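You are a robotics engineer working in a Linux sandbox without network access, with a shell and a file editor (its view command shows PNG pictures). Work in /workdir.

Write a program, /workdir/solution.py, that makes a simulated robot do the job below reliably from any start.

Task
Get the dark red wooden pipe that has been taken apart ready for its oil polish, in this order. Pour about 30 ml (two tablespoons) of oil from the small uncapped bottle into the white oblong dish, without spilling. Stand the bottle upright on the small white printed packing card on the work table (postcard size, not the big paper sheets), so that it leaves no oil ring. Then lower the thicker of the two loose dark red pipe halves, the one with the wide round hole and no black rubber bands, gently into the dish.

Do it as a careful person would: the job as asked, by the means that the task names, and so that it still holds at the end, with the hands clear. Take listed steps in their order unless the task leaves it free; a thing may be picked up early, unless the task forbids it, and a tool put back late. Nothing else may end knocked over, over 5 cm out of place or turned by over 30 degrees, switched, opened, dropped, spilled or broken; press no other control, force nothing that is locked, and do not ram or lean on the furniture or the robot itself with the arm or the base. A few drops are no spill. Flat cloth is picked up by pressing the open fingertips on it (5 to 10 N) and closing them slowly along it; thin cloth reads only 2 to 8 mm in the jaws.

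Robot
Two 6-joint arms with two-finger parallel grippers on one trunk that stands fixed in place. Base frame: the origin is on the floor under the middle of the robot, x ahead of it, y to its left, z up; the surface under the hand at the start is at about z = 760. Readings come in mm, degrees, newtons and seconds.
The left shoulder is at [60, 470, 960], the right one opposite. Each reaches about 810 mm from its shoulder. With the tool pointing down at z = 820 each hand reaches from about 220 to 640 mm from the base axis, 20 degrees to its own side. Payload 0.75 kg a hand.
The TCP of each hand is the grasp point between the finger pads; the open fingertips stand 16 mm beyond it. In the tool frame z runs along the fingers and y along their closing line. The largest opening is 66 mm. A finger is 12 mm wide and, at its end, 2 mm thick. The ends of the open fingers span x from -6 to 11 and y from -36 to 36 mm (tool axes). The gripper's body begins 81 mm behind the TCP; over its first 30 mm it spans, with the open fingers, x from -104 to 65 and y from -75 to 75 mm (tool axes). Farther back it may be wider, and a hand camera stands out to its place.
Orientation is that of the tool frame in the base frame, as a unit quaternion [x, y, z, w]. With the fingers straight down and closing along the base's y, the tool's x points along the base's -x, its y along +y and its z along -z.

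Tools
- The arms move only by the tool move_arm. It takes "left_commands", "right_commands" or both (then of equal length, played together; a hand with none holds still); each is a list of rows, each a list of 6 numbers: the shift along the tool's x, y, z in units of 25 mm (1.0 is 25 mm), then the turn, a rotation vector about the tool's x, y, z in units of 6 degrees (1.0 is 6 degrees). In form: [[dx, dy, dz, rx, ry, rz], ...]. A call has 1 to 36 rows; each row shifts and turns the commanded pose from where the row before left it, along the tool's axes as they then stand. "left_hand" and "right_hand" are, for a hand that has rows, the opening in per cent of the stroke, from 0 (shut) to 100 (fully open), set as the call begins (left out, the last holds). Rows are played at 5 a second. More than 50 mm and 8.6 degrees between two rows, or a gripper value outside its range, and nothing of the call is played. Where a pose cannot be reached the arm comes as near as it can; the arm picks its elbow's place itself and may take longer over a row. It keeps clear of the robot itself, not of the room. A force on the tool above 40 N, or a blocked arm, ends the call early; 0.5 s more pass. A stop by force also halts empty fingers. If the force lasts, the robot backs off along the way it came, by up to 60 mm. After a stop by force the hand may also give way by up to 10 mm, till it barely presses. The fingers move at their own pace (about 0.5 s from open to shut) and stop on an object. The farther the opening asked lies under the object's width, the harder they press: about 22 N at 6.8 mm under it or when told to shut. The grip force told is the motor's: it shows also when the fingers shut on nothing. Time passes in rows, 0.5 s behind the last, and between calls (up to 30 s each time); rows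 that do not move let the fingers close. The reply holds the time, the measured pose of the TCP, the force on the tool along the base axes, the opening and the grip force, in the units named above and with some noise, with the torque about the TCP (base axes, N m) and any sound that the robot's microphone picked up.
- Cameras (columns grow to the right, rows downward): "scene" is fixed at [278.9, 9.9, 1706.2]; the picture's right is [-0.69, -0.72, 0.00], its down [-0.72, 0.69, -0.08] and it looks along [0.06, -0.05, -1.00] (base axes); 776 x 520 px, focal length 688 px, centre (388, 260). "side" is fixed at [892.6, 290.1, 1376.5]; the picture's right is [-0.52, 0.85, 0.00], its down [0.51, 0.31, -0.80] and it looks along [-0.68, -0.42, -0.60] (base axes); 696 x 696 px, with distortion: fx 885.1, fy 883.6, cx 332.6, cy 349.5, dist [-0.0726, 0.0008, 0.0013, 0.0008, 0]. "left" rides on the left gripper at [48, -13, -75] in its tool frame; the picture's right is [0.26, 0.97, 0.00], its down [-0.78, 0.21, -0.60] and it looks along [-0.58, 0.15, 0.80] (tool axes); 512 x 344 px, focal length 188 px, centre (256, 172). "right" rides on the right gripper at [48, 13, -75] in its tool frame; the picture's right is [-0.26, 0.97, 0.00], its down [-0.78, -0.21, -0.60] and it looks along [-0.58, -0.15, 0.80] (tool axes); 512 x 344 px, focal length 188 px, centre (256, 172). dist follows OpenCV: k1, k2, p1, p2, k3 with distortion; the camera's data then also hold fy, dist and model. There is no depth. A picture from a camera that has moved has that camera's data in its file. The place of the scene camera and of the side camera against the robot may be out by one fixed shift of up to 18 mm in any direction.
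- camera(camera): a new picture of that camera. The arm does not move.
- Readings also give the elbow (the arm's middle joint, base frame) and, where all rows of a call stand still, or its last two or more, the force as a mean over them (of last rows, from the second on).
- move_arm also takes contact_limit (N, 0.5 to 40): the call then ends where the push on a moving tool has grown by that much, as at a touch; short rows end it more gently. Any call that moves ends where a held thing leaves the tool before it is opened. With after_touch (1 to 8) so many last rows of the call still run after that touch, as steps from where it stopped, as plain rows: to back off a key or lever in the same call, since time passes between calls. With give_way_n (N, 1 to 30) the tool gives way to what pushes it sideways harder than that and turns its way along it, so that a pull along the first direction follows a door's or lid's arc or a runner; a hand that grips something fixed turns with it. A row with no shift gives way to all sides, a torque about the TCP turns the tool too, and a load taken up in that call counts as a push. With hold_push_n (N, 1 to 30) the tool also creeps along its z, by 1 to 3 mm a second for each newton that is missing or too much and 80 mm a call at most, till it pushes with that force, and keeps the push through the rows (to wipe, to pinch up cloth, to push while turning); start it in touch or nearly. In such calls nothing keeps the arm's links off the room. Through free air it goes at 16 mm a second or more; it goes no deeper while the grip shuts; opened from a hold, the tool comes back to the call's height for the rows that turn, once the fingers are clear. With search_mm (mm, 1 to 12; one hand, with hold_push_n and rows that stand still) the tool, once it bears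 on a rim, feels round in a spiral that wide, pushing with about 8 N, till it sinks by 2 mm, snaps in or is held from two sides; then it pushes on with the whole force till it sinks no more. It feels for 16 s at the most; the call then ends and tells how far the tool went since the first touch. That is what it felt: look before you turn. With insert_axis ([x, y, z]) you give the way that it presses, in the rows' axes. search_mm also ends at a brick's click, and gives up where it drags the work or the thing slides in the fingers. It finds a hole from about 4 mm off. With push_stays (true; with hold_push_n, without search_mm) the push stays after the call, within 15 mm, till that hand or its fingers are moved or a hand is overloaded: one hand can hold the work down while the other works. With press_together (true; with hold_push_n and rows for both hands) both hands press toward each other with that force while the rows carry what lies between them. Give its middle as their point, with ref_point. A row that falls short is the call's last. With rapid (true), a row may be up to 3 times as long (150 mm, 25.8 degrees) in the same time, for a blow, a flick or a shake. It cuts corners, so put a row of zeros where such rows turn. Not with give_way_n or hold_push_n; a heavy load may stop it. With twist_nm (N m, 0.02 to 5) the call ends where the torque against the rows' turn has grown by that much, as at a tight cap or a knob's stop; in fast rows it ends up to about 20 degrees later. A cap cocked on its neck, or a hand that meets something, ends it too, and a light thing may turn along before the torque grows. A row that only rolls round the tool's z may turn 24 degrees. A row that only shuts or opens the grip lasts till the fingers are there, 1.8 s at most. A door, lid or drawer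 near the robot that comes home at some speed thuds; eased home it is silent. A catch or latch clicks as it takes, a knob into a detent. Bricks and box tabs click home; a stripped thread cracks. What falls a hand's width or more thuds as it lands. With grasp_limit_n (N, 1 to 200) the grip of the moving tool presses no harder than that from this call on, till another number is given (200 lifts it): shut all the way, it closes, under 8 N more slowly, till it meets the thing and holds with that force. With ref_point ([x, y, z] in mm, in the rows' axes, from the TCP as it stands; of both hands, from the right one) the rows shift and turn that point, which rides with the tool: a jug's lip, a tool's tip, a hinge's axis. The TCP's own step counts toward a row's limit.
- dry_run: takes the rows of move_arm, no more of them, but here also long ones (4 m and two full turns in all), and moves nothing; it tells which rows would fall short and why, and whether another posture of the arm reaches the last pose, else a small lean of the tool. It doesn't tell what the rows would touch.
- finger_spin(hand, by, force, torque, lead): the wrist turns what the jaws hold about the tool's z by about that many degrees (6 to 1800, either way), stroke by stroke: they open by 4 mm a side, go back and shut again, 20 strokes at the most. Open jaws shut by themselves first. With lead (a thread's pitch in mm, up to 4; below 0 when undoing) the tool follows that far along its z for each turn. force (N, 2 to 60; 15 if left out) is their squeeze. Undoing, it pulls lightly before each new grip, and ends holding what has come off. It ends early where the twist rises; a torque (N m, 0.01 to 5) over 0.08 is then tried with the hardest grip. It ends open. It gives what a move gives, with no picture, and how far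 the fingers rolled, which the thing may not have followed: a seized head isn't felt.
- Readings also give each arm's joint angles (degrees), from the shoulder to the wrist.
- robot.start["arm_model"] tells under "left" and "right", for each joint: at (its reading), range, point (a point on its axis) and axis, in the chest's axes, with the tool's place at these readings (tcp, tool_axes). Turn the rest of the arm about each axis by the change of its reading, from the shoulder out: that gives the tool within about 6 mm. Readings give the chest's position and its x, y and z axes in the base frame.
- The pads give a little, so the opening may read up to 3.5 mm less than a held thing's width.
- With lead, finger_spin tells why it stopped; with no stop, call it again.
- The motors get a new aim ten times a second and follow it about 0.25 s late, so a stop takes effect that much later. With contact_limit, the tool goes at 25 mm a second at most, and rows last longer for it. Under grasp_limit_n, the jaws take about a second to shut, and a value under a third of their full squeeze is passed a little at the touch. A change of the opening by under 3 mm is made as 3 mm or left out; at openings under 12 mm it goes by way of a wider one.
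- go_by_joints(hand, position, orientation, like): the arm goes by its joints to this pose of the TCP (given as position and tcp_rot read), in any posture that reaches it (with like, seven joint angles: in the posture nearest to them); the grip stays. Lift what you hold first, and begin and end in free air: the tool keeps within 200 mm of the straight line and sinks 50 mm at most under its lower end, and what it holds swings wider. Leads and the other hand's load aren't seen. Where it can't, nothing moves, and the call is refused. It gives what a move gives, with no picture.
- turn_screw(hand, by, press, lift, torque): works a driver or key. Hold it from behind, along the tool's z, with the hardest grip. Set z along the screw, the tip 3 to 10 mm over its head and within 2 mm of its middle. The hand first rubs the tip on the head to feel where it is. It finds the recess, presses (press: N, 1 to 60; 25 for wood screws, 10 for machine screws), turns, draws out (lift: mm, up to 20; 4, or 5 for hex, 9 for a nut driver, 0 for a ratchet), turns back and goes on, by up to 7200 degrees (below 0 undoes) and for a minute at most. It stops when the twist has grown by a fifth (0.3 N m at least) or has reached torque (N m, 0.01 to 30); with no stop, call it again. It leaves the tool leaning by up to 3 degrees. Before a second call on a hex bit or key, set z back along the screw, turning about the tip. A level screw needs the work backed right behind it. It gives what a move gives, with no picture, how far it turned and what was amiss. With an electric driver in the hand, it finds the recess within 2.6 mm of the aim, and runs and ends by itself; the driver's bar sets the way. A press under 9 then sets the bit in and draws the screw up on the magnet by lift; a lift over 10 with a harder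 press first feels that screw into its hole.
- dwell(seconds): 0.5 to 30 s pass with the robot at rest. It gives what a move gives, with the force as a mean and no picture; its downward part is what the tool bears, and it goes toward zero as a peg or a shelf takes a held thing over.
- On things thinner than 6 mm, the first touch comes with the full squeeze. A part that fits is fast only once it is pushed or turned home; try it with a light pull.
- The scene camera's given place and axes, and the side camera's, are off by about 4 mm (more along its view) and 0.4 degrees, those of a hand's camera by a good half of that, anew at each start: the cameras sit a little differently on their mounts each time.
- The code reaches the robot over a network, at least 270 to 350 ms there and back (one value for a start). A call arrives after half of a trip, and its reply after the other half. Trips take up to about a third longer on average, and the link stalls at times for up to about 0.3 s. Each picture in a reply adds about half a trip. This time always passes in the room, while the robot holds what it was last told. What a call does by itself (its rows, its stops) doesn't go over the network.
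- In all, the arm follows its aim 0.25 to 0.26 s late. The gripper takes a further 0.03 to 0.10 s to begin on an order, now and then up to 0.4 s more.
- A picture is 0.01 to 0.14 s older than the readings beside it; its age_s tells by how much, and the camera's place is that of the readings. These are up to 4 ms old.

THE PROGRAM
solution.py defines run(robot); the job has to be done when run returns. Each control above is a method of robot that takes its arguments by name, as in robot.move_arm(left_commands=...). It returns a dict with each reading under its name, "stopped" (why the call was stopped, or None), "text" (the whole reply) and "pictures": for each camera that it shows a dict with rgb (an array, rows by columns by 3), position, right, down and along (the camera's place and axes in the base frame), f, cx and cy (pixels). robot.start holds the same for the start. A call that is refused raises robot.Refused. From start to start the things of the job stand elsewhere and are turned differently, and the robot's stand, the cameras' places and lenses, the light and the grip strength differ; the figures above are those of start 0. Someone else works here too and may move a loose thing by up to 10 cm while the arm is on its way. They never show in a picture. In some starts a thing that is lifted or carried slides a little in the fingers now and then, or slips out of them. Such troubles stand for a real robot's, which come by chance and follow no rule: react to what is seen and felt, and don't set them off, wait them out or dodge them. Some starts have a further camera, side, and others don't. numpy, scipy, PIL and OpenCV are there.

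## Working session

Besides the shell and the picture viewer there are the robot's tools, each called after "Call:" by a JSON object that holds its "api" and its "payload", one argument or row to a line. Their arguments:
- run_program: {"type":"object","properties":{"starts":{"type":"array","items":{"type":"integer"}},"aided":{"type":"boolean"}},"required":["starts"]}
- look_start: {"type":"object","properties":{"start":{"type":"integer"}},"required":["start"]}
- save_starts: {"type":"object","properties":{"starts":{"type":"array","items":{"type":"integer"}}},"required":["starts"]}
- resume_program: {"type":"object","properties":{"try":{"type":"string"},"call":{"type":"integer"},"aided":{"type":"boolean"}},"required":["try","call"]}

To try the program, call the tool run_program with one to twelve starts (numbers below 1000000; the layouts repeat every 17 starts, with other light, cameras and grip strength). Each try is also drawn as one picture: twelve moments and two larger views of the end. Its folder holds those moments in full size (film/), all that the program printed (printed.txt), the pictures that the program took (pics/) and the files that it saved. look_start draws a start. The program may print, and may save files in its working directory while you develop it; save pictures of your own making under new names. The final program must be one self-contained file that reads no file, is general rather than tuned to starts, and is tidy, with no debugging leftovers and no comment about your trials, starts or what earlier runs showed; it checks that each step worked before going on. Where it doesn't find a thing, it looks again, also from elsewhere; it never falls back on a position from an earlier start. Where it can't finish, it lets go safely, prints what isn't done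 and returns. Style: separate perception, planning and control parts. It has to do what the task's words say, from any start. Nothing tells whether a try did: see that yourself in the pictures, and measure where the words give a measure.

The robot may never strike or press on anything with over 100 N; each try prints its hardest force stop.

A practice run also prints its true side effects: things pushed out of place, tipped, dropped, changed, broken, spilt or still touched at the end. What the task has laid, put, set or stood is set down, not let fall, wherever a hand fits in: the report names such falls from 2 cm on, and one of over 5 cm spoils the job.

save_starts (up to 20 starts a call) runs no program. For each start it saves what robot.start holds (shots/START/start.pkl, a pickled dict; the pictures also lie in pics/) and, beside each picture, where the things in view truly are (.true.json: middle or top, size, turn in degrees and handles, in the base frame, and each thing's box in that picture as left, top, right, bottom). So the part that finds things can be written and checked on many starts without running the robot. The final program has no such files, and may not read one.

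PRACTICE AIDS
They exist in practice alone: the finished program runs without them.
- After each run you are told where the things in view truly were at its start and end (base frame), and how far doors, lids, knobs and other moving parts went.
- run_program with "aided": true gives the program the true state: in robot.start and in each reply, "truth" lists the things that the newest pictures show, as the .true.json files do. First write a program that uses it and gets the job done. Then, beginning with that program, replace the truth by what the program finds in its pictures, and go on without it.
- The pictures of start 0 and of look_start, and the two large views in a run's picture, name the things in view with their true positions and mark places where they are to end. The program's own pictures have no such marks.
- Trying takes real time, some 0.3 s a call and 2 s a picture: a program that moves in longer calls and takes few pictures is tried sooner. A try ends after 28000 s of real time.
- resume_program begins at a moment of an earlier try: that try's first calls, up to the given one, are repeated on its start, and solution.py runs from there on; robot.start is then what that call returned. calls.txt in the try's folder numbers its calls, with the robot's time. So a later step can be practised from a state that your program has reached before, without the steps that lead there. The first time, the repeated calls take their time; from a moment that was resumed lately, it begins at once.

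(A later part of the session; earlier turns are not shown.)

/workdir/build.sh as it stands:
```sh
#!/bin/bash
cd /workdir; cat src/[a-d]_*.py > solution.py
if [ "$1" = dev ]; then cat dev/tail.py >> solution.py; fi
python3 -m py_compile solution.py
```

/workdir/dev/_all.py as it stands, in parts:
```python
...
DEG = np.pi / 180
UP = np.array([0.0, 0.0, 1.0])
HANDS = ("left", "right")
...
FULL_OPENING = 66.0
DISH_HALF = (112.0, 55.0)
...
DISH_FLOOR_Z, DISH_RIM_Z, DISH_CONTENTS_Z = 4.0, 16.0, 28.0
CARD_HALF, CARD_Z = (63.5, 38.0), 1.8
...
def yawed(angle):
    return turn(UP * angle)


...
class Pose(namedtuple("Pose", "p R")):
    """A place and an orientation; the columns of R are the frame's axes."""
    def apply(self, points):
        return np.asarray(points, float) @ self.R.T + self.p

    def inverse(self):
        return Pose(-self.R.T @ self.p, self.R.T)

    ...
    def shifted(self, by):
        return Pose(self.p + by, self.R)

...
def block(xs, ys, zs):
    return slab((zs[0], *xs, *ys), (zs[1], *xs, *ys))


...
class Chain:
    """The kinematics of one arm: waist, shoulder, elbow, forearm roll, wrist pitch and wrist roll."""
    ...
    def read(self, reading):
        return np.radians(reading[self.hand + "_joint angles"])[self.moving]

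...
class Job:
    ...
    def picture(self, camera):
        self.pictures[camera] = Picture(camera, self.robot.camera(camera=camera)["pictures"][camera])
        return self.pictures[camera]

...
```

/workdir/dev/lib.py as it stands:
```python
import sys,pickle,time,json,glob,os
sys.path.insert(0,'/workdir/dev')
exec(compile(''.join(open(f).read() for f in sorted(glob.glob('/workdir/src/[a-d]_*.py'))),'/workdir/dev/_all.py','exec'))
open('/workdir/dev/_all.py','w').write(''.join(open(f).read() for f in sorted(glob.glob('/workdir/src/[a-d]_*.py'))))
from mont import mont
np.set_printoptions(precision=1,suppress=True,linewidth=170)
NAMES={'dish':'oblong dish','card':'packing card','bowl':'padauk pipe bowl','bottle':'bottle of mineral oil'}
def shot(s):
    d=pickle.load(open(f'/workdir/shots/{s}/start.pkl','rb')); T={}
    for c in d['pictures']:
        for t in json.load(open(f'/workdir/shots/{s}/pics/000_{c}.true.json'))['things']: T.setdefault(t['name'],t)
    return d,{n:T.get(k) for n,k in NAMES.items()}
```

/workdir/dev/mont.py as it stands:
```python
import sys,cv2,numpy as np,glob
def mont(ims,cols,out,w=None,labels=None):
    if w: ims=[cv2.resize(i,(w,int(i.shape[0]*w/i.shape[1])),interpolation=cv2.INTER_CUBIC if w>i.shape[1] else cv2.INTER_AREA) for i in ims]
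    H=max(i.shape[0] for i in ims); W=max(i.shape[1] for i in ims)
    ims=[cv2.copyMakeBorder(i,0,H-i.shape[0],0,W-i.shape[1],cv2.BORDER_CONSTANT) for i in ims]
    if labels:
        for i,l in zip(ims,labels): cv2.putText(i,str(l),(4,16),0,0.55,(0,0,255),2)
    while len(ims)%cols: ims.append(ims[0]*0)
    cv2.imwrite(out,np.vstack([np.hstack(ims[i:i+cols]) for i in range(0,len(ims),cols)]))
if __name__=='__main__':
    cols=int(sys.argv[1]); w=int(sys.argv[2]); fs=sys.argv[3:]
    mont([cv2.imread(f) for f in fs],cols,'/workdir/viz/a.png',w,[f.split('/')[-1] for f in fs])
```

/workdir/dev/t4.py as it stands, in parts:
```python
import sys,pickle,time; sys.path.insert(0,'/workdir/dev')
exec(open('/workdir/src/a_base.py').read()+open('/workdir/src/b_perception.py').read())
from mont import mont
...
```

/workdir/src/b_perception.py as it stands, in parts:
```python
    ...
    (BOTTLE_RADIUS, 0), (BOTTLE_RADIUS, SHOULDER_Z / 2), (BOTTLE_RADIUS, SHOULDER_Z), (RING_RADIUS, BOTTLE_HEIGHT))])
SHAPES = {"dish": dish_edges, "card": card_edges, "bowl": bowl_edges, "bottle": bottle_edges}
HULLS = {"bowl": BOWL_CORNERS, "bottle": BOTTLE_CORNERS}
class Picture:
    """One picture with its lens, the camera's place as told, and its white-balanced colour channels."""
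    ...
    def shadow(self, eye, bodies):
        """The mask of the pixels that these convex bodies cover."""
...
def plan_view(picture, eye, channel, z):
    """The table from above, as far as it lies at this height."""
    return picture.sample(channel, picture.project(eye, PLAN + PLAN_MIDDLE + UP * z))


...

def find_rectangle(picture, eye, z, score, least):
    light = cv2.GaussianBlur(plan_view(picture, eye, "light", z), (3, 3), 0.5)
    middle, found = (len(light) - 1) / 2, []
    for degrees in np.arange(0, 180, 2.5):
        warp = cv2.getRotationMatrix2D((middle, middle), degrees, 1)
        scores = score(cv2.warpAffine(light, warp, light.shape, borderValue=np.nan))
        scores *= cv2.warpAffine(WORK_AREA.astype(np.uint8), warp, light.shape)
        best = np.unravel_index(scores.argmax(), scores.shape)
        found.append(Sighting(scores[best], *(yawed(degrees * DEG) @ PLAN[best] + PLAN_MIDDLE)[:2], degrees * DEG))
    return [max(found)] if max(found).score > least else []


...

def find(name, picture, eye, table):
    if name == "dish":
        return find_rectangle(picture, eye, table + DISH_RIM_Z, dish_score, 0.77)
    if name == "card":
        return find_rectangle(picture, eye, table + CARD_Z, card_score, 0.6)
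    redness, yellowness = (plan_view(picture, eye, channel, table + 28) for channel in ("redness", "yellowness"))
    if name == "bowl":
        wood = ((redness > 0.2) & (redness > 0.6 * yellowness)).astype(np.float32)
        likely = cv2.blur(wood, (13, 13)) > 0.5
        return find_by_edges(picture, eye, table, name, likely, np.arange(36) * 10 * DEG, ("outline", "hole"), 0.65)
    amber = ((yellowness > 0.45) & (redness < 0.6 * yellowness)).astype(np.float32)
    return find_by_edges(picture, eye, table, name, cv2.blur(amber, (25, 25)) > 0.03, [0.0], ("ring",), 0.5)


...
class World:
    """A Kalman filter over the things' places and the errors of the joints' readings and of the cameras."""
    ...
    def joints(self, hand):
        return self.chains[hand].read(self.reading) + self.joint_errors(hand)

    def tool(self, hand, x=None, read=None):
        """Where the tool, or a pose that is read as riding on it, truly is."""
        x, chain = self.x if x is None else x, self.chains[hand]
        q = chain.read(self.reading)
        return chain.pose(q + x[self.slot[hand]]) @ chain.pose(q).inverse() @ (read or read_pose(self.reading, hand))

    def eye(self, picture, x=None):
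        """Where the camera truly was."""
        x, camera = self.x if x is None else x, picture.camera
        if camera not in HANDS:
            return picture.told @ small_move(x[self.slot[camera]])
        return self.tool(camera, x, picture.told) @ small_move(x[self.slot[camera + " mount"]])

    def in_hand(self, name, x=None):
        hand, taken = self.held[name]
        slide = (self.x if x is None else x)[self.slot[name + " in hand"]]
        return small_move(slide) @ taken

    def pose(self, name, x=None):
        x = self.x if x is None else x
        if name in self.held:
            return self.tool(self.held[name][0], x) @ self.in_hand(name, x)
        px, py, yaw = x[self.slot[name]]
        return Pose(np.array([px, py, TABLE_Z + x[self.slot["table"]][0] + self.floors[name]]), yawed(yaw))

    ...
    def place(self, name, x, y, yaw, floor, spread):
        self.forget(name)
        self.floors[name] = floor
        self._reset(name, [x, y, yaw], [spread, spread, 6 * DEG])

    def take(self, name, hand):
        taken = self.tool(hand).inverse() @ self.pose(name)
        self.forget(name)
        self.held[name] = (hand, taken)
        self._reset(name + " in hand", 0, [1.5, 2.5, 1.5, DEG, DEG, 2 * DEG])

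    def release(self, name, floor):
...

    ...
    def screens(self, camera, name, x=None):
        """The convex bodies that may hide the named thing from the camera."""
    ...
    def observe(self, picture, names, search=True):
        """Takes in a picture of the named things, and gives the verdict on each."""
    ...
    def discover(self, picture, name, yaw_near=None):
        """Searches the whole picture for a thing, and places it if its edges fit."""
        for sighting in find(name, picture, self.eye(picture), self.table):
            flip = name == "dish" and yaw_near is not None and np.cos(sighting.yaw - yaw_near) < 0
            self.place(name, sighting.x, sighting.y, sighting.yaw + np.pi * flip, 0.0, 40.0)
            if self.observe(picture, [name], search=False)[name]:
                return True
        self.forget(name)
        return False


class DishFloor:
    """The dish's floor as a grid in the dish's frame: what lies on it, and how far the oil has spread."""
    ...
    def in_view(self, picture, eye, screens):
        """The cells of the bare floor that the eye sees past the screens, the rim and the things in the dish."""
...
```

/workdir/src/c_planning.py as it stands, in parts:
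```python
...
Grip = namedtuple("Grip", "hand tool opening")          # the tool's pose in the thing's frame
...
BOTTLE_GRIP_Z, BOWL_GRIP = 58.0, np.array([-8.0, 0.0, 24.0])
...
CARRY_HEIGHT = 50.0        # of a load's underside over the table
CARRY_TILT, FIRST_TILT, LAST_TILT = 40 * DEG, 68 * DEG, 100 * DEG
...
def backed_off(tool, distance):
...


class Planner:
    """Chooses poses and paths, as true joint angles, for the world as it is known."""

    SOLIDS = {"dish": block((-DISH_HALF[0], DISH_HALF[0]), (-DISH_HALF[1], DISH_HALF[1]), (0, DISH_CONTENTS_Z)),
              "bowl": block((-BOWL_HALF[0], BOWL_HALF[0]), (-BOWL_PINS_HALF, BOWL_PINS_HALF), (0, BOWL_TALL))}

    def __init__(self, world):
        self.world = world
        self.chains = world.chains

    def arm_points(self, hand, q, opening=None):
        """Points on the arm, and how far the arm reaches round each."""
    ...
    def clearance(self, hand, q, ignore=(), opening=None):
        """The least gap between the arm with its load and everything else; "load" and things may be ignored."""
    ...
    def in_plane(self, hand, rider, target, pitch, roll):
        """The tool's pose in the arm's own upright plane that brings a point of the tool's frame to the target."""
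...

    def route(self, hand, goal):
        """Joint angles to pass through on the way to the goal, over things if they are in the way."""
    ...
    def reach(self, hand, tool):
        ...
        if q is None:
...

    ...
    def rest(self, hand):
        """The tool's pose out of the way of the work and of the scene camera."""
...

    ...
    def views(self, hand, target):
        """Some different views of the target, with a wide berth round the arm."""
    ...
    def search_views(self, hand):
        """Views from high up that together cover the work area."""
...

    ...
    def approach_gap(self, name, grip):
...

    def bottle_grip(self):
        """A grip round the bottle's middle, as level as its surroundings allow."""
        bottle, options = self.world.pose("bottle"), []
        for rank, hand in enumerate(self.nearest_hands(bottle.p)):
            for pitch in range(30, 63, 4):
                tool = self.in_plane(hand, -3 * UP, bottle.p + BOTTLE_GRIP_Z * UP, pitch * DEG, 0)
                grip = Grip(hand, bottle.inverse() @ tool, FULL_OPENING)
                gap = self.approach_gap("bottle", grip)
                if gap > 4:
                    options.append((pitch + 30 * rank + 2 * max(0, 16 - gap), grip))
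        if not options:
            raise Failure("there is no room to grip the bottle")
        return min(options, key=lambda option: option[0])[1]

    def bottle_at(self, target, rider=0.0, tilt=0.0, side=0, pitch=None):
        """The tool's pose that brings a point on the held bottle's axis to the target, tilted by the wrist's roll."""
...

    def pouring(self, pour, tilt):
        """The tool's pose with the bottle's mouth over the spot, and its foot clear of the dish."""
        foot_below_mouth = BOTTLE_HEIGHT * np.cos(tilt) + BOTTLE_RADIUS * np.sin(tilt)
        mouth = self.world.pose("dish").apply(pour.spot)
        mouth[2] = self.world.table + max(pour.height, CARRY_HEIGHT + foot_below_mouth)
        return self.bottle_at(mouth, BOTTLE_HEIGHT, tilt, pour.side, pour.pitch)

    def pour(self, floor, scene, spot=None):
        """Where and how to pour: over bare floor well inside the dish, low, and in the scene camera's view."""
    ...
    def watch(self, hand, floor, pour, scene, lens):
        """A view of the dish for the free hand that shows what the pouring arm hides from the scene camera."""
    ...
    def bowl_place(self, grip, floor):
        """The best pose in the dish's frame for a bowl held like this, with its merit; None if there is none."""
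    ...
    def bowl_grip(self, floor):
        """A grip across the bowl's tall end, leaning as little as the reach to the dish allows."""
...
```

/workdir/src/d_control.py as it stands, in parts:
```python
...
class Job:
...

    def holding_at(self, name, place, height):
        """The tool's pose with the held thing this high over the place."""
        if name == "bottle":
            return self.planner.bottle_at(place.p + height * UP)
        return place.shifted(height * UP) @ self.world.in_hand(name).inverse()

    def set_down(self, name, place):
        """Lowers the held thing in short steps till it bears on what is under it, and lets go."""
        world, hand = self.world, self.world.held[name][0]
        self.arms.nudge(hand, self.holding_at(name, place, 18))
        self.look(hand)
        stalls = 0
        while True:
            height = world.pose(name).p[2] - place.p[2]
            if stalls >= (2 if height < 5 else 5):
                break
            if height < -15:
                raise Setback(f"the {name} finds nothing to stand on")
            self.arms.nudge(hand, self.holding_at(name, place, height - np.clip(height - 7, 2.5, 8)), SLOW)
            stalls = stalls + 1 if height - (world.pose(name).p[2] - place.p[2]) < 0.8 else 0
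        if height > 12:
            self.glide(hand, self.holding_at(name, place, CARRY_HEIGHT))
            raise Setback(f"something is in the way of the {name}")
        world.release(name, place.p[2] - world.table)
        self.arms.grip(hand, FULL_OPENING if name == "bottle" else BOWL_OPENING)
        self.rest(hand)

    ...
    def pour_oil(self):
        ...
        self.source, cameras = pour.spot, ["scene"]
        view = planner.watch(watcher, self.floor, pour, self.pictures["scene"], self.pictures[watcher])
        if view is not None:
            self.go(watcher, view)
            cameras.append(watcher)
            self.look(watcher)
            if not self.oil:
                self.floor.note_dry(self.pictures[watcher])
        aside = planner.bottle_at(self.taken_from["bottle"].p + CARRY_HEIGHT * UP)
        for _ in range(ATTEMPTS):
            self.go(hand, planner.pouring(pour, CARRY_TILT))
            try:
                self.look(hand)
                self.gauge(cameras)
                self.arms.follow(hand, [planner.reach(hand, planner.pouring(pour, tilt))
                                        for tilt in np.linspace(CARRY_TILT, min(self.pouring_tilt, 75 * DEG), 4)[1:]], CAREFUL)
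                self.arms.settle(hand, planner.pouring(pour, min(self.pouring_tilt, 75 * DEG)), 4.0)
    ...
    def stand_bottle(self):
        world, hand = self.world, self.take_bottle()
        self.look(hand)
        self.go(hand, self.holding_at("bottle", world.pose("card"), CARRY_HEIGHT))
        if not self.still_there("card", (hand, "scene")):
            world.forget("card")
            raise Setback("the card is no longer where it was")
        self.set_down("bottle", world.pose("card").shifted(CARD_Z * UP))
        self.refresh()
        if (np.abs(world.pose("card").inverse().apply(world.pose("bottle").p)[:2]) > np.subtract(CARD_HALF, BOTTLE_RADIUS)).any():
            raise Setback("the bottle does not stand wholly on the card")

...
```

```bash
cd /workdir; python3 - <<'E'
s=open('src/b_perception.py').read()
s=s.replace('''def find_rectangle(picture, eye, z, score, least):
    light = cv2.GaussianBlur(plan_view(picture, eye, "light", z), (3, 3), 0.5)
''','''def find_rectangle(picture, eye, z, others, score, least):
    light = np.where(picture.shadow(eye, others) > 0, np.nan, picture.channels["light"])
    light = cv2.GaussianBlur(plan_view(picture, eye, light, z), (3, 3), 0.5)
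''').replace('def find(name, picture, eye, table):','''def find(name, picture, eye, table, others):
    """The sightings of the named thing; the others are convex bodies that are known to be something else."""''').replace('DISH_RIM_Z, dish_score','DISH_RIM_Z, others, dish_score').replace('CARD_Z, card_score','CARD_Z, others, card_score')
s=s.replace('''        for sighting in find(name, picture, self.eye(picture), self.table):
''','''        others = self.screens(picture.camera, name) + [self.pose("dish").apply(DISH_BLOCK) for _ in {"dish"} & set(self.floors)]
        for sighting in find(name, picture, self.eye(picture), self.table, others):
''')
s=s.replace('SHAPES = {"dish": dish_edges, "card": card_edges, "bowl": bowl_edges, "bottle": bottle_edges}','''DISH_BLOCK = block((-DISH_HALF[0], DISH_HALF[0]), (-DISH_HALF[1], DISH_HALF[1]), (0, DISH_CONTENTS_Z))
SHAPES = {"bottle": bottle_edges, "bowl": bowl_edges, "dish": dish_edges, "card": card_edges}''')
open('src/b_perception.py','w').write(s)
s=open('src/c_planning.py').read()
s=s.replace('"dish": block((-DISH_HALF[0], DISH_HALF[0]), (-DISH_HALF[1], DISH_HALF[1]), (0, DISH_CONTENTS_Z)),','"dish": DISH_BLOCK,')
open('src/c_planning.py','w').write(s)
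E
cat > dev/t8.py <<'E'
from lib import *
def setq(w,h,q):
    P=w.chains[h].pose(q); j=np.zeros(7); j[w.chains[h].moving]=np.degrees(q)
    w.reading={**w.reading,h+'_joint angles':j,h+'_position':P.p,h+'_tcp_rot':Rotation.from_matrix(P.R).as_quat()}
def width(w,h,v): w.reading={**w.reading,h+'_grip_width':v}
for s in map(int,sys.argv[1:]):
    d,T=shot(s); w=World(d,{h:Chain(d,h) for h in HANDS}); pl=Planner(w); t0=time.time()
    for n in NAMES: w.place(n,*T[n]['centre'][:2],T[n]['yaw']*DEG,0.,1)
    def go(h,P):
        way=pl.route(h,pl.reach(h,P)); setq(w,h,way[-1]); return len(way)
    n=[go(h,pl.rest(h)) for h in HANDS]
    d0,T0=shot(3); w0=World(d0,w.chains); w0.place('dish',*T0['dish']['centre'][:2],T0['dish']['yaw']*DEG,0.,12); p0=Picture('scene',d0['pictures']['scene']); w0.observe(p0,['dish'])
    fl=DishFloor(w0,p0); fl.world=w; sc=Picture('scene',d['pictures']['scene'])
    nv=[len(list(pl.views(h,w.pose('dish').p))) for h in HANDS]+[len(list(pl.search_views(h))) for h in HANDS]
    g=pl.bottle_grip(); h=g.hand; tool=w.pose('bottle')@g.tool; gap=pl.approach_gap('bottle',g)
    n+=[go(h,backed_off(tool,100))]; setq(w,h,pl.reach(h,tool)); w.take('bottle',h); width(w,h,43); setq(w,h,pl.reach(h,tool.shifted(50*UP)))
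    t1=time.time(); p=pl.pour(fl,sc); t2=time.time(); v=pl.watch('left',fl,p,sc,Picture('left',d['pictures']['left'])); t3=time.time()
    n+=[go('left',v),go(h,pl.pouring(p,CARRY_TILT))]; q=pl.reach(h,pl.pouring(p,85*DEG)); setq(w,h,q)
    a=fl.in_view(sc,w.eye(sc),w.screens('scene','dish')); lens=Picture('left',d['pictures']['left']); b=fl.in_view(lens,v@w.mounts['left'],w.screens('left','dish'))
    setq(w,h,pl.reach(h,pl.pouring(p,CARRY_TILT)))
    n+=[go(h,pl.bottle_at(w.pose('card').p+50*UP)),go('left',pl.rest('left'))]; setq(w,h,pl.reach(h,pl.bottle_at(w.pose('card').p))); gc=pl.clearance(h,w.joints(h),ignore=('load',)); w.release('bottle',2); width(w,h,66); setq(w,h,pl.reach(h,pl.rest(h)))
    t4=time.time(); gb=pl.bowl_grip(fl); pb=pl.bowl_place(gb,fl)
    print(s,nv,n,f'pitch {np.degrees(np.arcsin(-g.tool.R[2,2])):.0f} gap {gap:.0f}/{gc:.0f} pour {p.spot[:2]} {p.side} {p.pitch/DEG:.0f} {p.height} q={np.degrees(q).round()} see {a[fl.floor].mean():.2f} {b[fl.floor].mean():.2f} {(a|b)[fl.floor].mean():.2f} bowl {gb.hand} {gb.tool.R[0,2]:.2f} gap {pl.approach_gap("bowl",gb):.0f} {pb[0]:.0f} {pb[1].p[:2]} times {t1-t0:.0f} {t2-t1:.0f} {t3-t2:.0f} {time.time()-t4:.0f}',flush=True)
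E
cd dev; python3 t8.py $(seq 0 16)
```

```text
0 [4, 3, 5, 5] [1, 1, 1, 1, 1, 1, 1] pitch 30 gap 37/37 pour [-61.  -4.] -1 18 88 q=[ 42.  52.  79.   0. -23. -95.] see 0.47 0.69 0.74 bowl left 0.21 gap 5 10 [-63.  -6.] times 2 1 1 7
1 [4, 3, 5, 5] [1, 1, 1, 1, 2, 2, 1] pitch 30 gap 26/37 pour [-7. -6.] 1 28 88 q=[ 65.  54.  67.   0.  -3. 101.] see 0.46 0.38 0.60 bowl left 0.00 gap 2 10 [-59.  -8.] times 1 2 1 3
2 [4, 3, 5, 5] [1, 1, 1, 1, 1, 1, 1] pitch 30 gap 29/37 pour [-7. -6.] 1 18 97 q=[ 62.  57.  66.  -0. -15.  95.] see 0.48 0.51 0.62 bowl left 0.00 gap 7 10 [-59.  -8.] times 1 1 1 3
3 [4, 3, 5, 5] [1, 1, 1, 1, 2, 2, 1] pitch 30 gap 37/37 pour [-7. -6.] -1 28 88 q=[  47.   55.   65.   -0.   -2. -101.] see 0.54 0.72 0.72 bowl left 0.00 gap 7 10 [-59.  -8.] times 1 1 1 3
4 [4, 3, 5, 5] [1, 1, 1, 1, 1, 1, 1] pitch 54 gap 14/36 pour [-61.  -4.] 1 18 115 q=[ 65.  55.  66.  -0. -13. 107.] see 0.03 0.57 0.60 bowl left 0.00 gap 7 10 [-59.  -8.] times 1 1 1 3
5 [4, 3, 5, 5] [1, 1, 2, 1, 2, 2, 1] pitch 30 gap 18/37 pour [-61.  -4.] -1 28 88 q=[  53.   58.   58.   -0.    2. -101.] see 0.28 0.66 0.68 bowl left 0.00 gap 7 10 [-59.  -8.] times 1 1 1 2
6 [4, 3, 5, 5] [1, 1, 1, 1, 1, 1, 1] pitch 54 gap 14/36 pour [-61.  -4.] 1 18 115 q=[ 65.  55.  66.  -0. -13. 107.] see 0.32 0.57 0.69 bowl left 0.00 gap 7 10 [-59.  -8.] times 1 1 1 3
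7 [4, 3, 5, 5] [1, 1, 1, 1, 1, 1, 1] pitch 30 gap 20/37 pour [-7. -6.] 1 18 88 q=[ 57.  56.  70.  -0. -18.  95.] see 0.43 0.32 0.56 bowl left 0.00 gap 7 10 [-59.  -8.] times 1 1 0 3
8 [4, 3, 5, 5] [1, 1, 1, 1, 1, 1, 1] pitch 54 gap 15/36 pour [-7. -6.] 1 18 115 q=[ 65.  54.  68.  -0. -14. 107.] see 0.29 0.65 0.66 bowl left 0.00 gap 7 10 [-59.  -8.] times 1 1 1 3
9 [4, 3, 5, 5] [1, 1, 2, 1, 1, 1, 1] pitch 30 gap 37/37 pour [-61.  -4.] -1 28 88 q=[  45.   40.   96.    0.  -18. -101.] see 0.42 0.71 0.75 bowl left -0.21 gap 6 10 [-59.  -8.] times 2 1 1 4
10 [4, 3, 5, 5] [1, 1, 1, 1, 2, 1, 1] pitch 30 gap 37/37 pour [-61.  -4.] -1 18 88 q=[ 48.  51.  80.   0. -23. -95.] see 0.59 0.68 0.79 bowl left 0.00 gap 7 10 [-59.  -8.] times 1 1 1 3
11 [4, 3, 5, 5] [1, 1, 1, 1, 1, 2, 1] pitch 58 gap 16/36 pour [-61.  -4.] -1 18 124 q=[  53.   44.   87.    0.  -23. -110.] see 0.52 0.68 0.77 bowl left 0.00 gap 7 10 [-59.  -8.] times 1 1 1 3
12 [4, 3, 5, 5] [1, 1, 1, 1, 1, 1, 1] pitch 54 gap 14/36 pour [-61.  -4.] 1 18 115 q=[ 65.  55.  66.  -0. -13. 107.] see 0.00 0.57 0.57 bowl left 0.00 gap 7 10 [-59.  -8.] times 1 1 1 3
13 [4, 4, 5, 5] [1, 1, 2, 1, 2, 2, 1] pitch 30 gap 32/37 pour [-61.  -4.] 1 28 88 q=[ 60.  50.  75.  -0.  -7. 101.] see 0.40 0.21 0.51 bowl left 0.00 gap 7 10 [-59.  -8.] times 1 1 0 2
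14 [4, 3, 5, 5] [1, 1, 1, 1, 1, 2, 1] pitch 30 gap 16/37 pour [-61.  -4.] -1 18 88 q=[ 49.  47.  91.   0. -29. -95.] see 0.32 0.68 0.72 bowl left 0.00 gap 7 10 [-59.  -8.] times 1 1 1 3
15 [4, 3, 5, 5] [1, 1, 1, 1, 1, 1, 1] pitch 34 gap 17/39 pour [-7. -6.] -1 28 88 q=[  54.   56.   62.   -0.   -0. -104.] see 0.30 0.72 0.72 bowl left 0.00 gap 7 10 [-59.  -8.] times 1 1 1 3
16 [4, 3, 5, 5] [1, 1, 1, 1, 2, 2, 1] pitch 30 gap 16/37 pour [-7. -6.] -1 28 88 q=[  53.   57.   60.   -0.    1. -101.] see 0.27 0.72 0.73 bowl left 0.00 gap 7 10 [-59.  -8.] times 1 1 1 3
```

```bash
cd /workdir; python3 - <<'E'
s=open('src/c_planning.py').read()
s=s.replace('''            for pitch in range(30, 63, 4):
                tool = self.in_plane(hand, -3 * UP, bottle.p + BOTTLE_GRIP_Z * UP, pitch * DEG, 0)
                grip = Grip(hand, bottle.inverse() @ tool, FULL_OPENING)
                gap = self.approach_gap("bottle", grip)
                if gap > 4:
                    options.append((pitch + 30 * rank + 2 * max(0, 16 - gap), grip))
''','''            for pitch, swing in itertools.product((30, 36, 44, 52, 60), (0, -12, 12, -24, 24, -36, 36)):
                tool = bottle.inverse() @ self.in_plane(hand, -3 * UP, bottle.p + BOTTLE_GRIP_Z * UP, pitch * DEG, 0)
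                grip = Grip(hand, Pose(np.zeros(3), yawed(swing * DEG)) @ tool, FULL_OPENING)
                cost = pitch + 0.3 * abs(swing) + 30 * rank
                if all(cost < other for other, _ in options):
                    gap = self.approach_gap("bottle", grip)
                    options += [(cost + 2 * max(0, 20 - gap), grip)] if gap > 4 else []
''')
s=s.replace('''    def pouring(self, pour, tilt):''','''    def holding(self, name, place, height):
        """The tool's pose with the held thing this high over the place."""
        return place.shifted(height * UP) @ self.world.in_hand(name).inverse()

    def bottle_place(self):
        """The held bottle's pose on the middle of the card."""
        return self.bottle_at(self.world.pose("card").p + CARD_Z * UP) @ self.world.in_hand("bottle")

    def pouring(self, pour, tilt):''')
open('src/c_planning.py','w').write(s)
s=open('src/d_control.py').read()
a=s.index('    def holding_at('); b=s.index('    def set_down(')
s=s[:a]+s[b:]
s=s.replace('self.holding_at("bottle", world.pose("card"), CARRY_HEIGHT)','self.planner.holding("bottle", self.planner.bottle_place(), CARRY_HEIGHT)').replace('self.holding_at(','self.planner.holding(')
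s=s.replace('world.pose("card").shifted(CARD_Z * UP))','self.planner.bottle_place())')
s=s.replace('aside = planner.bottle_at(self.taken_from["bottle"].p + CARRY_HEIGHT * UP)','aside = planner.holding("bottle", planner.bottle_place(), CARRY_HEIGHT)')
open('src/d_control.py','w').write(s)
E
./build.sh dev; cd dev; python3 t8.py 4 5 8 11 14 15 | cut -c1-130
```

```text
4 [4, 3, 5, 5] [1, 1, 1, 1, 1, 1, 1] pitch 30 gap 32/37 pour [-61.  -4.] 1 18 97 q=[ 66.  53.  74.  -0. -19.  95.] see 0.07 0.17 0
5 [4, 3, 5, 5] [1, 1, 2, 1, 2, 2, 1] pitch 30 gap 18/37 pour [-61.  -4.] -1 28 88 q=[  53.   58.   58.   -0.    2. -101.] see 0.28
8 [4, 3, 5, 5] [1, 1, 1, 1, 1, 2, 1] pitch 30 gap 37/37 pour [-61.  -4.] 1 28 88 q=[ 68.  63.  48.   0.   7. 101.] see 0.37 0.19 0
11 [4, 3, 5, 5] [1, 1, 1, 1, 1, 2, 1] pitch 30 gap 32/37 pour [-61.  -4.] -1 18 88 q=[ 50.  45.  94.   0. -31. -95.] see 0.62 0.68
14 [4, 3, 5, 5] [1, 1, 1, 1, 1, 2, 1] pitch 30 gap 29/37 pour [-61.  -4.] -1 18 88 q=[ 49.  47.  91.   0. -29. -95.] see 0.32 0.68
15 [4, 3, 5, 5] [1, 1, 1, 1, 1, 2, 1] pitch 30 gap 22/37 pour [-7. -6.] -1 28 88 q=[  54.   55.   64.   -0.   -1. -101.] see 0.26 
```

Call:
{"api": "run_program", "payload": {
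  "starts": [2]
}}

```text
start 2: the program ran to its end; ended at 321 s after 182 calls; force stops 0; side effects: none; picture: runs/008_start2/film.png
truly, at the start (base frame, mm): bottle of mineral oil middle [396.0, -61.0, 821.0], turned 159.0 degrees; oblong dish middle [435.0, 110.0, 768.0], turned -90.0 degrees; packing card middle [479.0, -111.0, 761.0], turned -84.0 degrees; padauk pipe bowl middle [303.0, 154.0, 777.0], turned 161.0 degrees; pat of beeswax middle [422.0, 28.0, 768.0], turned -127.0 degrees; lid middle [490.0, -250.0, 767.0], turned -90.0 degrees; padauk pipe stem middle [457.0, 75.0, 775.0], turned 84.0 degrees; blue polishing cloth middle [487.0, 132.0, 772.0], its own corners [[458.0, 153.0, 767.0], [467.0, 105.0, 770.0], [513.0, 113.0, 764.0], [508.0, 161.0, 767.0]], 94% lying open; paper towel middle [665.0, 35.0, 760.0], its own corners [[525.0, 285.0, 761.0], [525.0, -215.0, 762.0], [805.0, -215.0, 763.0], [805.0, 285.0, 760.0]], 100% lying open; bloodwood pipe stem middle [629.0, 237.0, 794.0], turned -27.0 degrees; rubber ring middle [630.0, 220.0, 785.0]; bloodwood pipe bowl middle [629.0, 237.0, 778.0], turned -27.0 degrees; lid middle [685.0, -275.0, 780.0], turned -78.0 degrees; tin of paste wax middle [685.0, -275.0, 770.0], turned -78.0 degrees; rubber ring middle [709.0, -14.0, 762.0]
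truly, at the end (base frame, mm): bottle of mineral oil middle [481.0, -108.0, 823.0], turned 147.0 degrees; oblong dish middle [435.0, 110.0, 768.0], turned -90.0 degrees; packing card middle [479.0, -111.0, 761.0], turned -84.0 degrees; padauk pipe bowl middle [307.0, 167.0, 777.0], turned 159.0 degrees; lid middle [490.0, -250.0, 767.0], turned -90.0 degrees; blue polishing cloth middle [487.0, 132.0, 771.0], its own corners [[458.0, 153.0, 766.0], [468.0, 105.0, 766.0], [511.0, 113.0, 763.0], [507.0, 161.0, 766.0]], 91% lying open; bloodwood pipe stem middle [629.0, 237.0, 794.0], turned -27.0 degrees; bloodwood pipe bowl middle [629.0, 237.0, 778.0], turned -27.0 degrees; rubber ring middle [630.0, 220.0, 785.0]; padauk pipe stem middle [457.0, 75.0, 775.0], turned 84.0 degrees; bar of buffing compound middle [670.0, -390.0, 771.0], turned -76.0 degrees
The dish holds about 34 ml of oil.
Trying again, as the fingers did not close on the bowl.
Trying again, as the fingers did not close on the bowl.
Trying again, as the fingers did not close on the bowl.
Trying again, as the fingers did not close on the bowl.
Stopped, as the fingers did not close on the bowl. Not done: lower the pipe bowl into the dish.
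```

```bash
cd /workdir; cut -c1-215 runs/008_start2/dbg.txt | head -135
```

```text
follow: 1 l t=3.1 p=[341.6 399.3 296.5] lack=[-1.6  0.2  3.5] 1.1d q=[ 14. -12. 104.   1.  89.  -0.] F=[14.4, -4.5, 7.0] w=66.0
follow: 1 r t=6.3 p=[ 342.8 -397.6  297.2] lack=[-2.8 -1.9  2.8] 0.9d q=[ 14. -12. 104.   1.  89.  -0.] F=[13.8, 4.3, 4.8] w=66.0
observe: #4 scene bottle+[384.6 -71.4] z=760.0
discover: bottle scene True
observe: #5 scene bowl+[293.6 146.8] z=760.4
discover: bowl scene True
observe: #6 scene dish+[424.9 101.8] z=760.5
discover: dish scene True
observe: #7 scene card+[ 467.9 -117.9] z=760.5
discover: card scene True
follow: 1 l t=15.6 p=[342.6 112.4 226.1] lack=[ 2.7 -2.4 -2.3] 0.4d q=[ 52.  16.  82.   0.  76. -30.] F=[-10.9, 15.1, -5.1] w=66.0
observe: #9 left bottle+[396.8 -58.8] bowl+[304.1 157.5] dish+[437.3 113.3] card+[ 480.2 -109.1] off=[ 0.9  0.2  0.3 -2.3 -0.3  2.2] z=760.8
follow: 1 l t=19.7 p=[279.1 163.7 182.6] lack=[-1.   0.8  4.8] 0.7d q=[ 54.  -8. 127.  -0.  31.  30.] F=[10.0, -12.0, -0.1] w=66.0
observe: #11 left bottle+[395.9 -60. ] bowl+[302.8 156.5] dish+[436.3 112.4] card+[ 479.3 -110.1] off=[ 0.9  0.1 -0.1 -2.5  0.4  2.1] z=761.2
follow: 1 l t=23.6 p=[340.9 398.2 293.2] lack=[-0.9  1.3  8.1] 1.5d q=[ 14. -12. 105.   1.  89.  -0.] F=[0.5, -1.7, -9.2] w=66.0
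follow: 1 r t=27.2 p=[388.8 -50.8 228.4] lack=[ 1.6  2.9 -4. ] 0.1d q=[52. 34. 54.  0. 87. 30.] F=[-15.5, -21.5, -7.1] w=66.0
observe: #14 right bottle+[400.1 -61.7] bowl+[306.2 154.5] dish+[439.6 110.8] card+[ 483.5 -111.5] off=[ 1.8 -0.2  0.7 -3.5 -3.3  3.8] z=762.0
follow: 1 r t=31.3 p=[ 345.2 -132.5  177.3] lack=[ 0.  -2.5  7.4] 1.0d q=[ 50.   4. 114.  -0.  33. -29.] F=[11.6, 13.4, -0.4] w=66.0
observe: #16 right bottle+[401.3 -60.6] bowl. dish. card+[ 484.9 -110.5] off=[ 1.9  0.4 -0.2 -3.9 -2.9  3.8] z=761.5
follow: 1 r t=35.5 p=[ 340.1 -399.   293.8] lack=[-0.1 -0.5  7.7] 1.3d q=[ 14. -12. 105.   1.  89.  -1.] F=[1.5, 1.4, -9.2] w=66.0
observe: #18 scene bottle+[401.2 -60.5] bowl+[307.3 155.5] dish+[440.7 111.9] card+[ 484.6 -110.3] z=761.5
observe: #19 scene bottle+[401.  -60.4] bowl+[307.1 155.6] dish+[440.5 111.9] card+[ 484.4 -110.2] z=761.5
bottle_grip: right pitch 30 gap 30
follow: 1 r t=42.1 p=[ 349.6 -122.5  137.4] lack=[-2.3 -2.5 -9.4] 1.2d q=[ 50.  10. 136.  -0. -28.   0.] F=[4.1, 0.5, 7.6] w=66.0
observe: #21 right bottleX bowl+[307.4 156. ] dishX card+[ 484.9 -109.7] off=[ 1.8  0.4 -0.6 -3.8 -2.7  3.7] z=761.5
observe: #22 scene bottle+[401.4 -60. ] bowl+[307.2 156. ] dish+[440.7 112.3] card+[ 484.7 -109.7] z=761.5
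follow: 2 r t=46.1 p=[375.2 -92.5  97.3] lack=[ 0.1  1.3 -4.2] 0.6d q=[ 50.  22. 128.  -0. -30.   0.] F=[-7.8, -9.7, 6.6] w=66.0
observe: #24 right bottleX bowlX dish. card. off=[ 1.8  0.4 -0.6 -3.8 -2.7  3.7] z=761.5
observe: #25 scene bottle+[401.3 -60. ] bowl+[307.1 156. ] dish+[440.6 112.3] card+[ 484.6 -109.7] z=761.5
follow: 2 r t=49.8 p=[396.6 -65.5  71.1] lack=[-0.3 -0.4 -4.7] 0.6d q=[ 50.  30. 120.   1. -30.  -0.] F=[-7.7, -9.8, 7.8] w=66.0
observe: #27 right bottle+[402.  -60.6] bowl+[307.2 155.2] dish. card. off=[ 1.3  0.5 -0.8 -3.  -2.6  2.6] z=761.6
nudge: r t=52.0 p=[403.8 -60.3  58.2] lack=[-0.2  1.6 -0. ] 0.6d q=[ 50.  33. 117.   1. -30.  -1.] F=[-8.2, -8.9, 8.1] w=66.0
grip: right 0 w=43.9 g=24.4
follow: #30 bottle True slide=[-0.2  0.9  0.1] [ 0.1 -0.2 -0.8]
observe: #30 right bowl+[307.1 155. ] dish. card. off=[ 1.3  0.5 -0.7 -3.  -2.6  2.6] z=761.7
follow: 2 r t=57.1 p=[402.9 -59.2  96.4] lack=[ 0.1  0.  12.1] 1.3d q=[ 50.  26. 117.  -0. -22.  -0.] F=[10.0, 11.1, -12.2] w=43.9
nudge: r t=58.4 p=[403.5 -60.2 107.2] lack=[-0.6  1.1  1.2] 0.5d q=[ 50.  25. 118.   1. -22.  -1.] F=[11.5, 12.4, -10.2] w=43.9 tilt=0.5
follow: #33 bottle True slide=[-0.1  1.  -0.1] [ 0.1 -0.3 -0.8]
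observe: #33 right bowl+[307.2 155. ] dishX card. off=[ 1.3  0.4 -0.7 -3.  -2.6  2.6] z=761.7
pour: [11.  8.  4.] side 1 pitch 18 h 97
watch: [246.2 286.2 923.5]
follow: 1 l t=65.2 p=[249.  284.4 163.5] lack=[-2.8  1.8  0.1] 0.1d q=[ 44. -34. 164.   1.   1.  -2.] F=[10.4, -10.1, -0.5] w=66.0
observe: #35 left bowl+[305.8 154.9] dish+[439.6 111.8] card. off=[ 0.6  0.7 -1.  -2.3  0.8  2.2] z=761.8
follow: 1 r t=70.9 p=[406.7 154.6 111.9] lack=[-1.2  1.6 -2.1] 0.3d q=[61. 51. 69.  1. -6. 43.] F=[-12.8, -21.1, 2.7] w=43.9
follow: #37 bottle True slide=[-0.   0.8 -0.2] [ 0.1 -0.4 -0.8]
observe: #37 right bowl. dish. card. off=[ 1.4  0.4 -0.6 -3.  -2.6  2.6] z=761.8
observe: #38 scene bowl. dish+[439.5 111.7] card+[ 484.5 -109.9] z=761.8
observe: #39 left bowl+[305.2 154.4] dish+[438.9 111.5] card. off=[ 0.7  0.7 -1.  -2.3  0.8  2.3] z=761.8
oil: [0. 0.] dry={'scene': -0.04, 'left': -0.03}
follow: 3 r t=76.9 p=[397.7 171.6  93.5] lack=[-1.   1.6  0.3] 0.7d q=[ 62.  56.  66.   0. -14.  75.] F=[-10.6, -20.7, 6.5] w=43.9
nudge: r t=78.2 p=[397.7 173.6  94.6] lack=[-1.1 -0.4 -0.8] 0.2d q=[ 62.  57.  66.   1. -14.  74.] F=[-10.5, -20.2, 6.7] w=43.9 tilt=67.9
observe: #42 scene bowl. dish+[438.8 111.4] card+[ 484.  -110.1] z=761.8
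observe: #43 left bowl+[304.9 154. ] dish+[438.6 111.1] card. off=[ 0.7  0.8 -1.1 -2.4  0.9  2.4] z=761.7
oil: [0. 0.] dry={'scene': -0.04, 'left': -0.03}
nudge: r t=81.2 p=[396.  174.9  92.8] lack=[ 0.2 -0.7 -1.4] 0.3d q=[ 62.  57.  65.  -1. -15.  79.] F=[-11.7, -18.7, 5.7] w=43.9 tilt=71.2
observe: #45 scene bowl. dish+[438.6 111.1] card+[ 483.8 -110.5] z=761.7
observe: #46 left bowl+[304.6 153.6] dish+[438.4 110.8] card. off=[ 0.8  0.9 -1.2 -2.4  1.   2.5] z=761.7
oil: [0. 0.] dry={'scene': -0.04, 'left': -0.03}
nudge: r t=84.2 p=[396.4 175.1  88.2] lack=[-0.5  0.   0.7] 0.2d q=[ 62.  57.  65.   1. -15.  81.] F=[-12.1, -22.5, 5.7] w=43.9 tilt=73.9
observe: #48 scene bowl. dish+[438.3 110.7] card+[ 483.7 -110.8] z=761.6
observe: #49 left bowl+[304.3 153.4] dish+[438.1 110.6] card. off=[ 0.8  0.9 -1.2 -2.4  1.   2.6] z=761.6
oil: [0. 0.] dry={'scene': -0.04, 'left': -0.03}
nudge: r t=87.4 p=[394.8 176.   86. ] lack=[1.  0.1 0.2] 0.2d q=[ 63.  58.  65.  -1. -15.  86.] F=[-11.9, -22.6, 5.9] w=43.9 tilt=76.9
observe: #51 scene bowl. dish+[438.  110.6] card+[ 483.4 -110.9] z=761.6
observe: #52 left bowl+[304.  153.2] dish+[437.8 110.5] card. off=[ 0.9  1.  -1.3 -2.4  1.1  2.6] z=761.6
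oil: [0. 0.] dry={'scene': -0.04, 'left': -0.03}
nudge: r t=90.6 p=[395.  177.5  86.4] lack=[ 0.8 -0.4  0.1] 0.4d q=[ 63.  58.  65.  -1. -15.  90.] F=[-13.3, -21.7, 6.7] w=43.9 tilt=80.0
observe: #54 scene bowl. dish+[437.7 110.4] card+[ 483.2 -111. ] z=761.6
observe: #55 left bowl+[303.6 152.9] dish+[437.5 110.3] card. off=[ 1.   1.1 -1.4 -2.4  1.2  2.7] z=761.6
oil: [0. 0.] dry={'scene': -0.04, 'left': -0.03}
nudge: r t=93.8 p=[395.6 177.   85.4] lack=[0.5 0.9 4.4] 0.6d q=[ 63.  58.  64.   0. -14.  93.] F=[-9.4, -16.6, 4.2] w=43.9 tilt=83.3
observe: #57 scene bowl. dish+[437.4 110.3] card+[ 483.  -111.2] z=761.5
observe: #58 left bowl+[303.4 152.7] dish+[437.3 110.1] card. off=[ 1.   1.1 -1.5 -2.4  1.3  2.8] z=761.5
oil: [0. 0.] dry={'scene': -0.04, 'left': -0.03}
nudge: r t=97.0 p=[396.7 178.2  87. ] lack=[0.  0.4 6.2] 0.6d q=[ 63.  58.  64.   1. -13.  95.] F=[-7.8, -15.4, 0.9] w=43.9 tilt=85.5
observe: #60 scene bowl. dish+[437.2 110.1] card+[ 482.8 -111.3] z=761.5
observe: #61 left bowl+[303.2 152.6] dish+[437.1 110. ] card. off=[ 1.   1.2 -1.6 -2.5  1.4  2.8] z=761.5
oil: [0. 0.] dry={'scene': -0.04, 'left': -0.03}
nudge: r t=100.2 p=[395.6 178.9  87. ] lack=[2.  0.3 9.5] 0.8d q=[ 63.  58.  64.  -1. -13. 100.] F=[-4.3, -5.5, -3.6] w=43.9 tilt=88.5
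observe: #63 scene bowl. dish+[437. 110.] card+[ 482.7 -111.4] z=761.5
observe: #64 left bowl+[303.  152.4] dish+[436.9 109.9] card. off=[ 1.   1.2 -1.6 -2.5  1.4  2.8] z=761.5
oil: [2.3 2.8] dry={'scene': -0.04, 'left': -0.03}
nudge: r t=103.1 p=[397.2 178.4  87.7] lack=[ 0.8  1.  10.4] 0.9d q=[ 63.  58.  64.  -1. -13. 103.] F=[4.8, 10.8, -10.9] w=43.9 tilt=90.1
observe: #66 scene bowl. dish+[436.9 109.9] card+[ 482.6 -111.5] z=761.5
observe: #67 left bowl+[302.8 152.4] dish+[436.8 109.8] card. off=[ 1.   1.2 -1.5 -2.5  1.4  2.9] z=761.5
oil: [ 9.9 10.2] dry={'scene': -0.04, 'left': -0.03}
nudge: r t=106.1 p=[397.8 179.4  97.3] lack=[ 0.1 -0.   0.8] 0.2d q=[ 62.  57.  64.  -1. -13. 102.] F=[9.0, 14.2, -10.8] w=43.9 tilt=90.4
observe: #69 scene bowl. dish+[436.7 109.8] card+[ 482.5 -111.5] z=761.4
observe: #70 left bowl+[302.8 152.3] dish+[436.7 109.8] card. off=[ 1.   1.1 -1.5 -2.5  1.4  2.8] z=761.5
oil: [16.1 16.8] dry={'scene': -0.04, 'left': -0.03}
nudge: r t=109.2 p=[398.2 179.6 100.5] lack=[-0.4 -0.2 -2.2] 0.3d q=[ 62.  57.  64.  -1. -13. 102.] F=[9.6, 20.1, -11.4] w=43.9 tilt=90.5
observe: #72 scene bowl. dish+[436.7 109.8] card+[ 482.4 -111.6] z=761.4
observe: #73 left bowl+[302.6 152.3] dish+[436.6 109.8] card. off=[ 1.   1.  -1.4 -2.5  1.3  2.9] z=761.5
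oil: [19.8 20.7] dry={'scene': -0.04, 'left': -0.03}
nudge: r t=112.1 p=[398.6 179.6 101.8] lack=[-0.7  0.1 -2.9] 0.3d q=[ 62.  57.  64.  -0. -13. 103.] F=[8.7, 14.6, -10.1] w=43.9 tilt=91.2
observe: #75 scene bowl. dish+[436.5 109.8] card+[ 482.3 -111.5] z=761.5
observe: #76 left bowl+[302.5 152.3] dish+[436.4 109.8] card. off=[ 1.   0.9 -1.3 -2.5  1.2  2.9] z=761.5
oil: [21.3 22.4] dry={'scene': -0.04, 'left': -0.03}
nudge: r t=115.0 p=[399.7 179.  102.9] lack=[-1.4  0.9 -2.9] 0.6d q=[ 62.  57.  64.   1. -13. 103.] F=[2.3, 1.6, -6.3] w=43.9 tilt=92.5
observe: #78 scene bowl. dish+[436.4 109.8] card+[ 482.2 -111.5] z=761.5
observe: #79 left bowl+[302.4 152.3] dish+[436.3 109.8] card. off=[ 1.   0.9 -1.2 -2.5  1.1  2.9] z=761.5
oil: [24.  24.1] dry={'scene': -0.04, 'left': -0.03}
nudge: r t=118.0 p=[399.7 179.  103.1] lack=[-1.1  1.  -2.2] 0.5d q=[ 62.  57.  64.   2. -12. 103.] F=[-4.3, -6.9, -6.0] w=43.9 tilt=92.8
observe: #81 scene bowl. dish+[436.3 109.8] card+[ 482.1 -111.5] z=761.5
observe: #82 left bowl+[302.4 152.3] dish+[436.3 109.8] card. off=[ 1.   0.8 -1.1 -2.5  1.1  2.9] z=761.5
oil: [27.1 27.4] dry={'scene': -0.04, 'left': -0.03}
follow: 2 r t=125.2 p=[401.1 154.9  84.4] lack=[ 1.4  0.1 25.3] 2.0d q=[61. 54. 68. -4. -7. 48.] F=[12.4, 22.5, -11.9] w=43.9
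follow: 1 r t=133.2 p=[ 485.  -106.8   96.3] lack=[ 1.4 -2.1 14. ] 1.7d q=[ 41.  29. 111.   0. -18.   1.] F=[13.7, 10.7, -8.7] w=43.9
observe: #87 scene bowl+[302.4 152.3] dish+[436.3 109.8] card+[ 482.  -111.6] z=761.5
observe: #88 left bowl+[301.9 152.2] dish+[435.9 109.8] card. off=[ 1.1  0.6 -0.9 -2.5  0.8  3. ] z=761.5
oil: [33.9 34.5] dry={'scene': -0.04, 'left': -0.03}
follow: 1 l t=138.8 p=[337.4 400.5 300.2] lack=[ 2.6 -1.   1.3] 0.8d q=[ 14. -14. 105.   1.  89.  -1.] F=[-12.8, 1.9, -9.4] w=66.0
follow: #90 bottle True slide=[ 0.4  0.2 -0.9] [ 0.1 -0.5 -0.7]
observe: #90 right bowl. dish. card. off=[ 1.5  0.1 -0.1 -3.1 -2.7  2.6] z=761.5
follow: 1 r t=141.1 p=[ 483.9 -108.4   96.8] lack=[ 0.  -1.1 13.2] 1.4d q=[ 40.  29. 112.   0. -18.   0.] F=[14.1, 10.5, -9.2] w=43.9
follow: #92 bottle True slide=[ 0.4  0.3 -1. ] [ 0.1 -0.6 -0.7]
observe: #92 right bowl. dish. card. off=[ 1.5  0.1 -0.1 -3.1 -2.7  2.6] z=761.5
observe: #93 scene bowl+[301.9 152.3] dish+[435.9 109.8] card+[ 481.8 -111.5] z=761.5
nudge: r t=144.2 p=[ 486.2 -107.9  100.6] lack=[ -2.2  -1.6 -22.6] 2.1d q=[ 40.  29. 113.  -0. -23.   0.] F=[4.5, 2.8, 6.7] w=43.9 tilt=2.1
follow: #95 bottle True slide=[ 0.5  0.3 -1. ] [ 0.1 -0.7 -0.7]
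observe: #95 right bowl. dish. card. off=[ 1.5  0.1 -0.1 -3.1 -2.7  2.6] z=761.6
nudge: r t=146.9 p=[ 482.8 -110.2   91.1] lack=[1.2 0.7 1.4] 0.2d q=[ 40.  30. 113.  -0. -22.   0.] F=[-5.0, -5.6, 4.3] w=43.9 tilt=0.1
nudge: r t=148.6 p=[ 481.3 -111.1   79.3] lack=[2.7 1.6 3.8] 1.0d q=[ 40.  31. 113.  -0. -22.   1.] F=[-9.3, -6.7, 6.4] w=43.9 tilt=0.9
nudge: r t=150.2 p=[ 484.2 -110.4   70.9] lack=[-0.2  0.9  0.5] 0.5d q=[ 40.  33. 112.   1. -24.  -0.] F=[-10.4, -9.4, 5.8] w=43.9 tilt=0.3
nudge: r t=151.7 p=[ 483.9 -109.4   67.4] lack=[ 0.2 -0.1 -0.3] 0.3d q=[ 40.  33. 112.  -0. -24.  -0.] F=[-9.7, -7.3, 7.1] w=43.9 tilt=0.2
nudge: r t=152.9 p=[ 484.5 -109.3   65.6] lack=[-0.5 -0.2 -0.7] 0.3d q=[ 40.  34. 112.   0. -25.  -0.] F=[-8.4, -6.1, 7.1] w=43.9 tilt=0.3
nudge: r t=154.2 p=[ 484.5 -108.6   63.3] lack=[-0.5 -0.9 -0.2] 0.6d q=[ 40.  34. 112.  -0. -26.   0.] F=[-5.7, -4.7, 7.3] w=43.9 tilt=0.6
nudge: r t=155.5 p=[ 483.8 -108.5   61.7] lack=[ 0.3 -0.9 -0.9] 0.3d q=[ 40.  34. 112.  -0. -25.   1.] F=[-10.3, -6.0, 5.1] w=43.9 tilt=0.1
nudge: r t=156.7 p=[ 484.7 -110.    60.4] lack=[-0.7  0.5 -1.2] 0.4d q=[ 40.  35. 112.   1. -26.  -0.] F=[-3.8, -3.9, 7.1] w=43.9 tilt=0.1
nudge: r t=158.0 p=[ 484.6 -108.3   60.3] lack=[-0.5 -1.2 -2.4] 0.5d q=[ 40.  35. 112.  -0. -26.   0.] F=[-12.5, -8.3, 7.8] w=43.9 tilt=0.4
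nudge: r t=159.3 p=[ 484.8 -107.9   60.3] lack=[-0.7 -1.5 -2.5] 0.4d q=[ 40.  35. 112.   1. -26.  -0.] F=[-10.1, -7.9, 9.7] w=43.9 tilt=0.4
grip: right 66.0 w=65.6 g=0.0
follow: 4 r t=164.5 p=[ 419.8 -162.3  121.8] lack=[-1.2 -2.   5.9] 0.7d q=[ 41.  15. 131.   1. -24.  -0.] F=[11.5, 7.4, -10.5] w=65.6
follow: 1 r t=169.4 p=[ 339.7 -398.7  293.5] lack=[ 0.3 -0.8  8. ] 1.6d q=[ 14. -12. 105.   1.  89.  -1.] F=[0.1, 0.9, -9.6] w=65.6
observe: #109 scene bowl+[301.7 152. ] dish+[435.7 109.5] card+[ 481.4 -111.8] bottle+[ 485.1 -108.4] z=761.6
```

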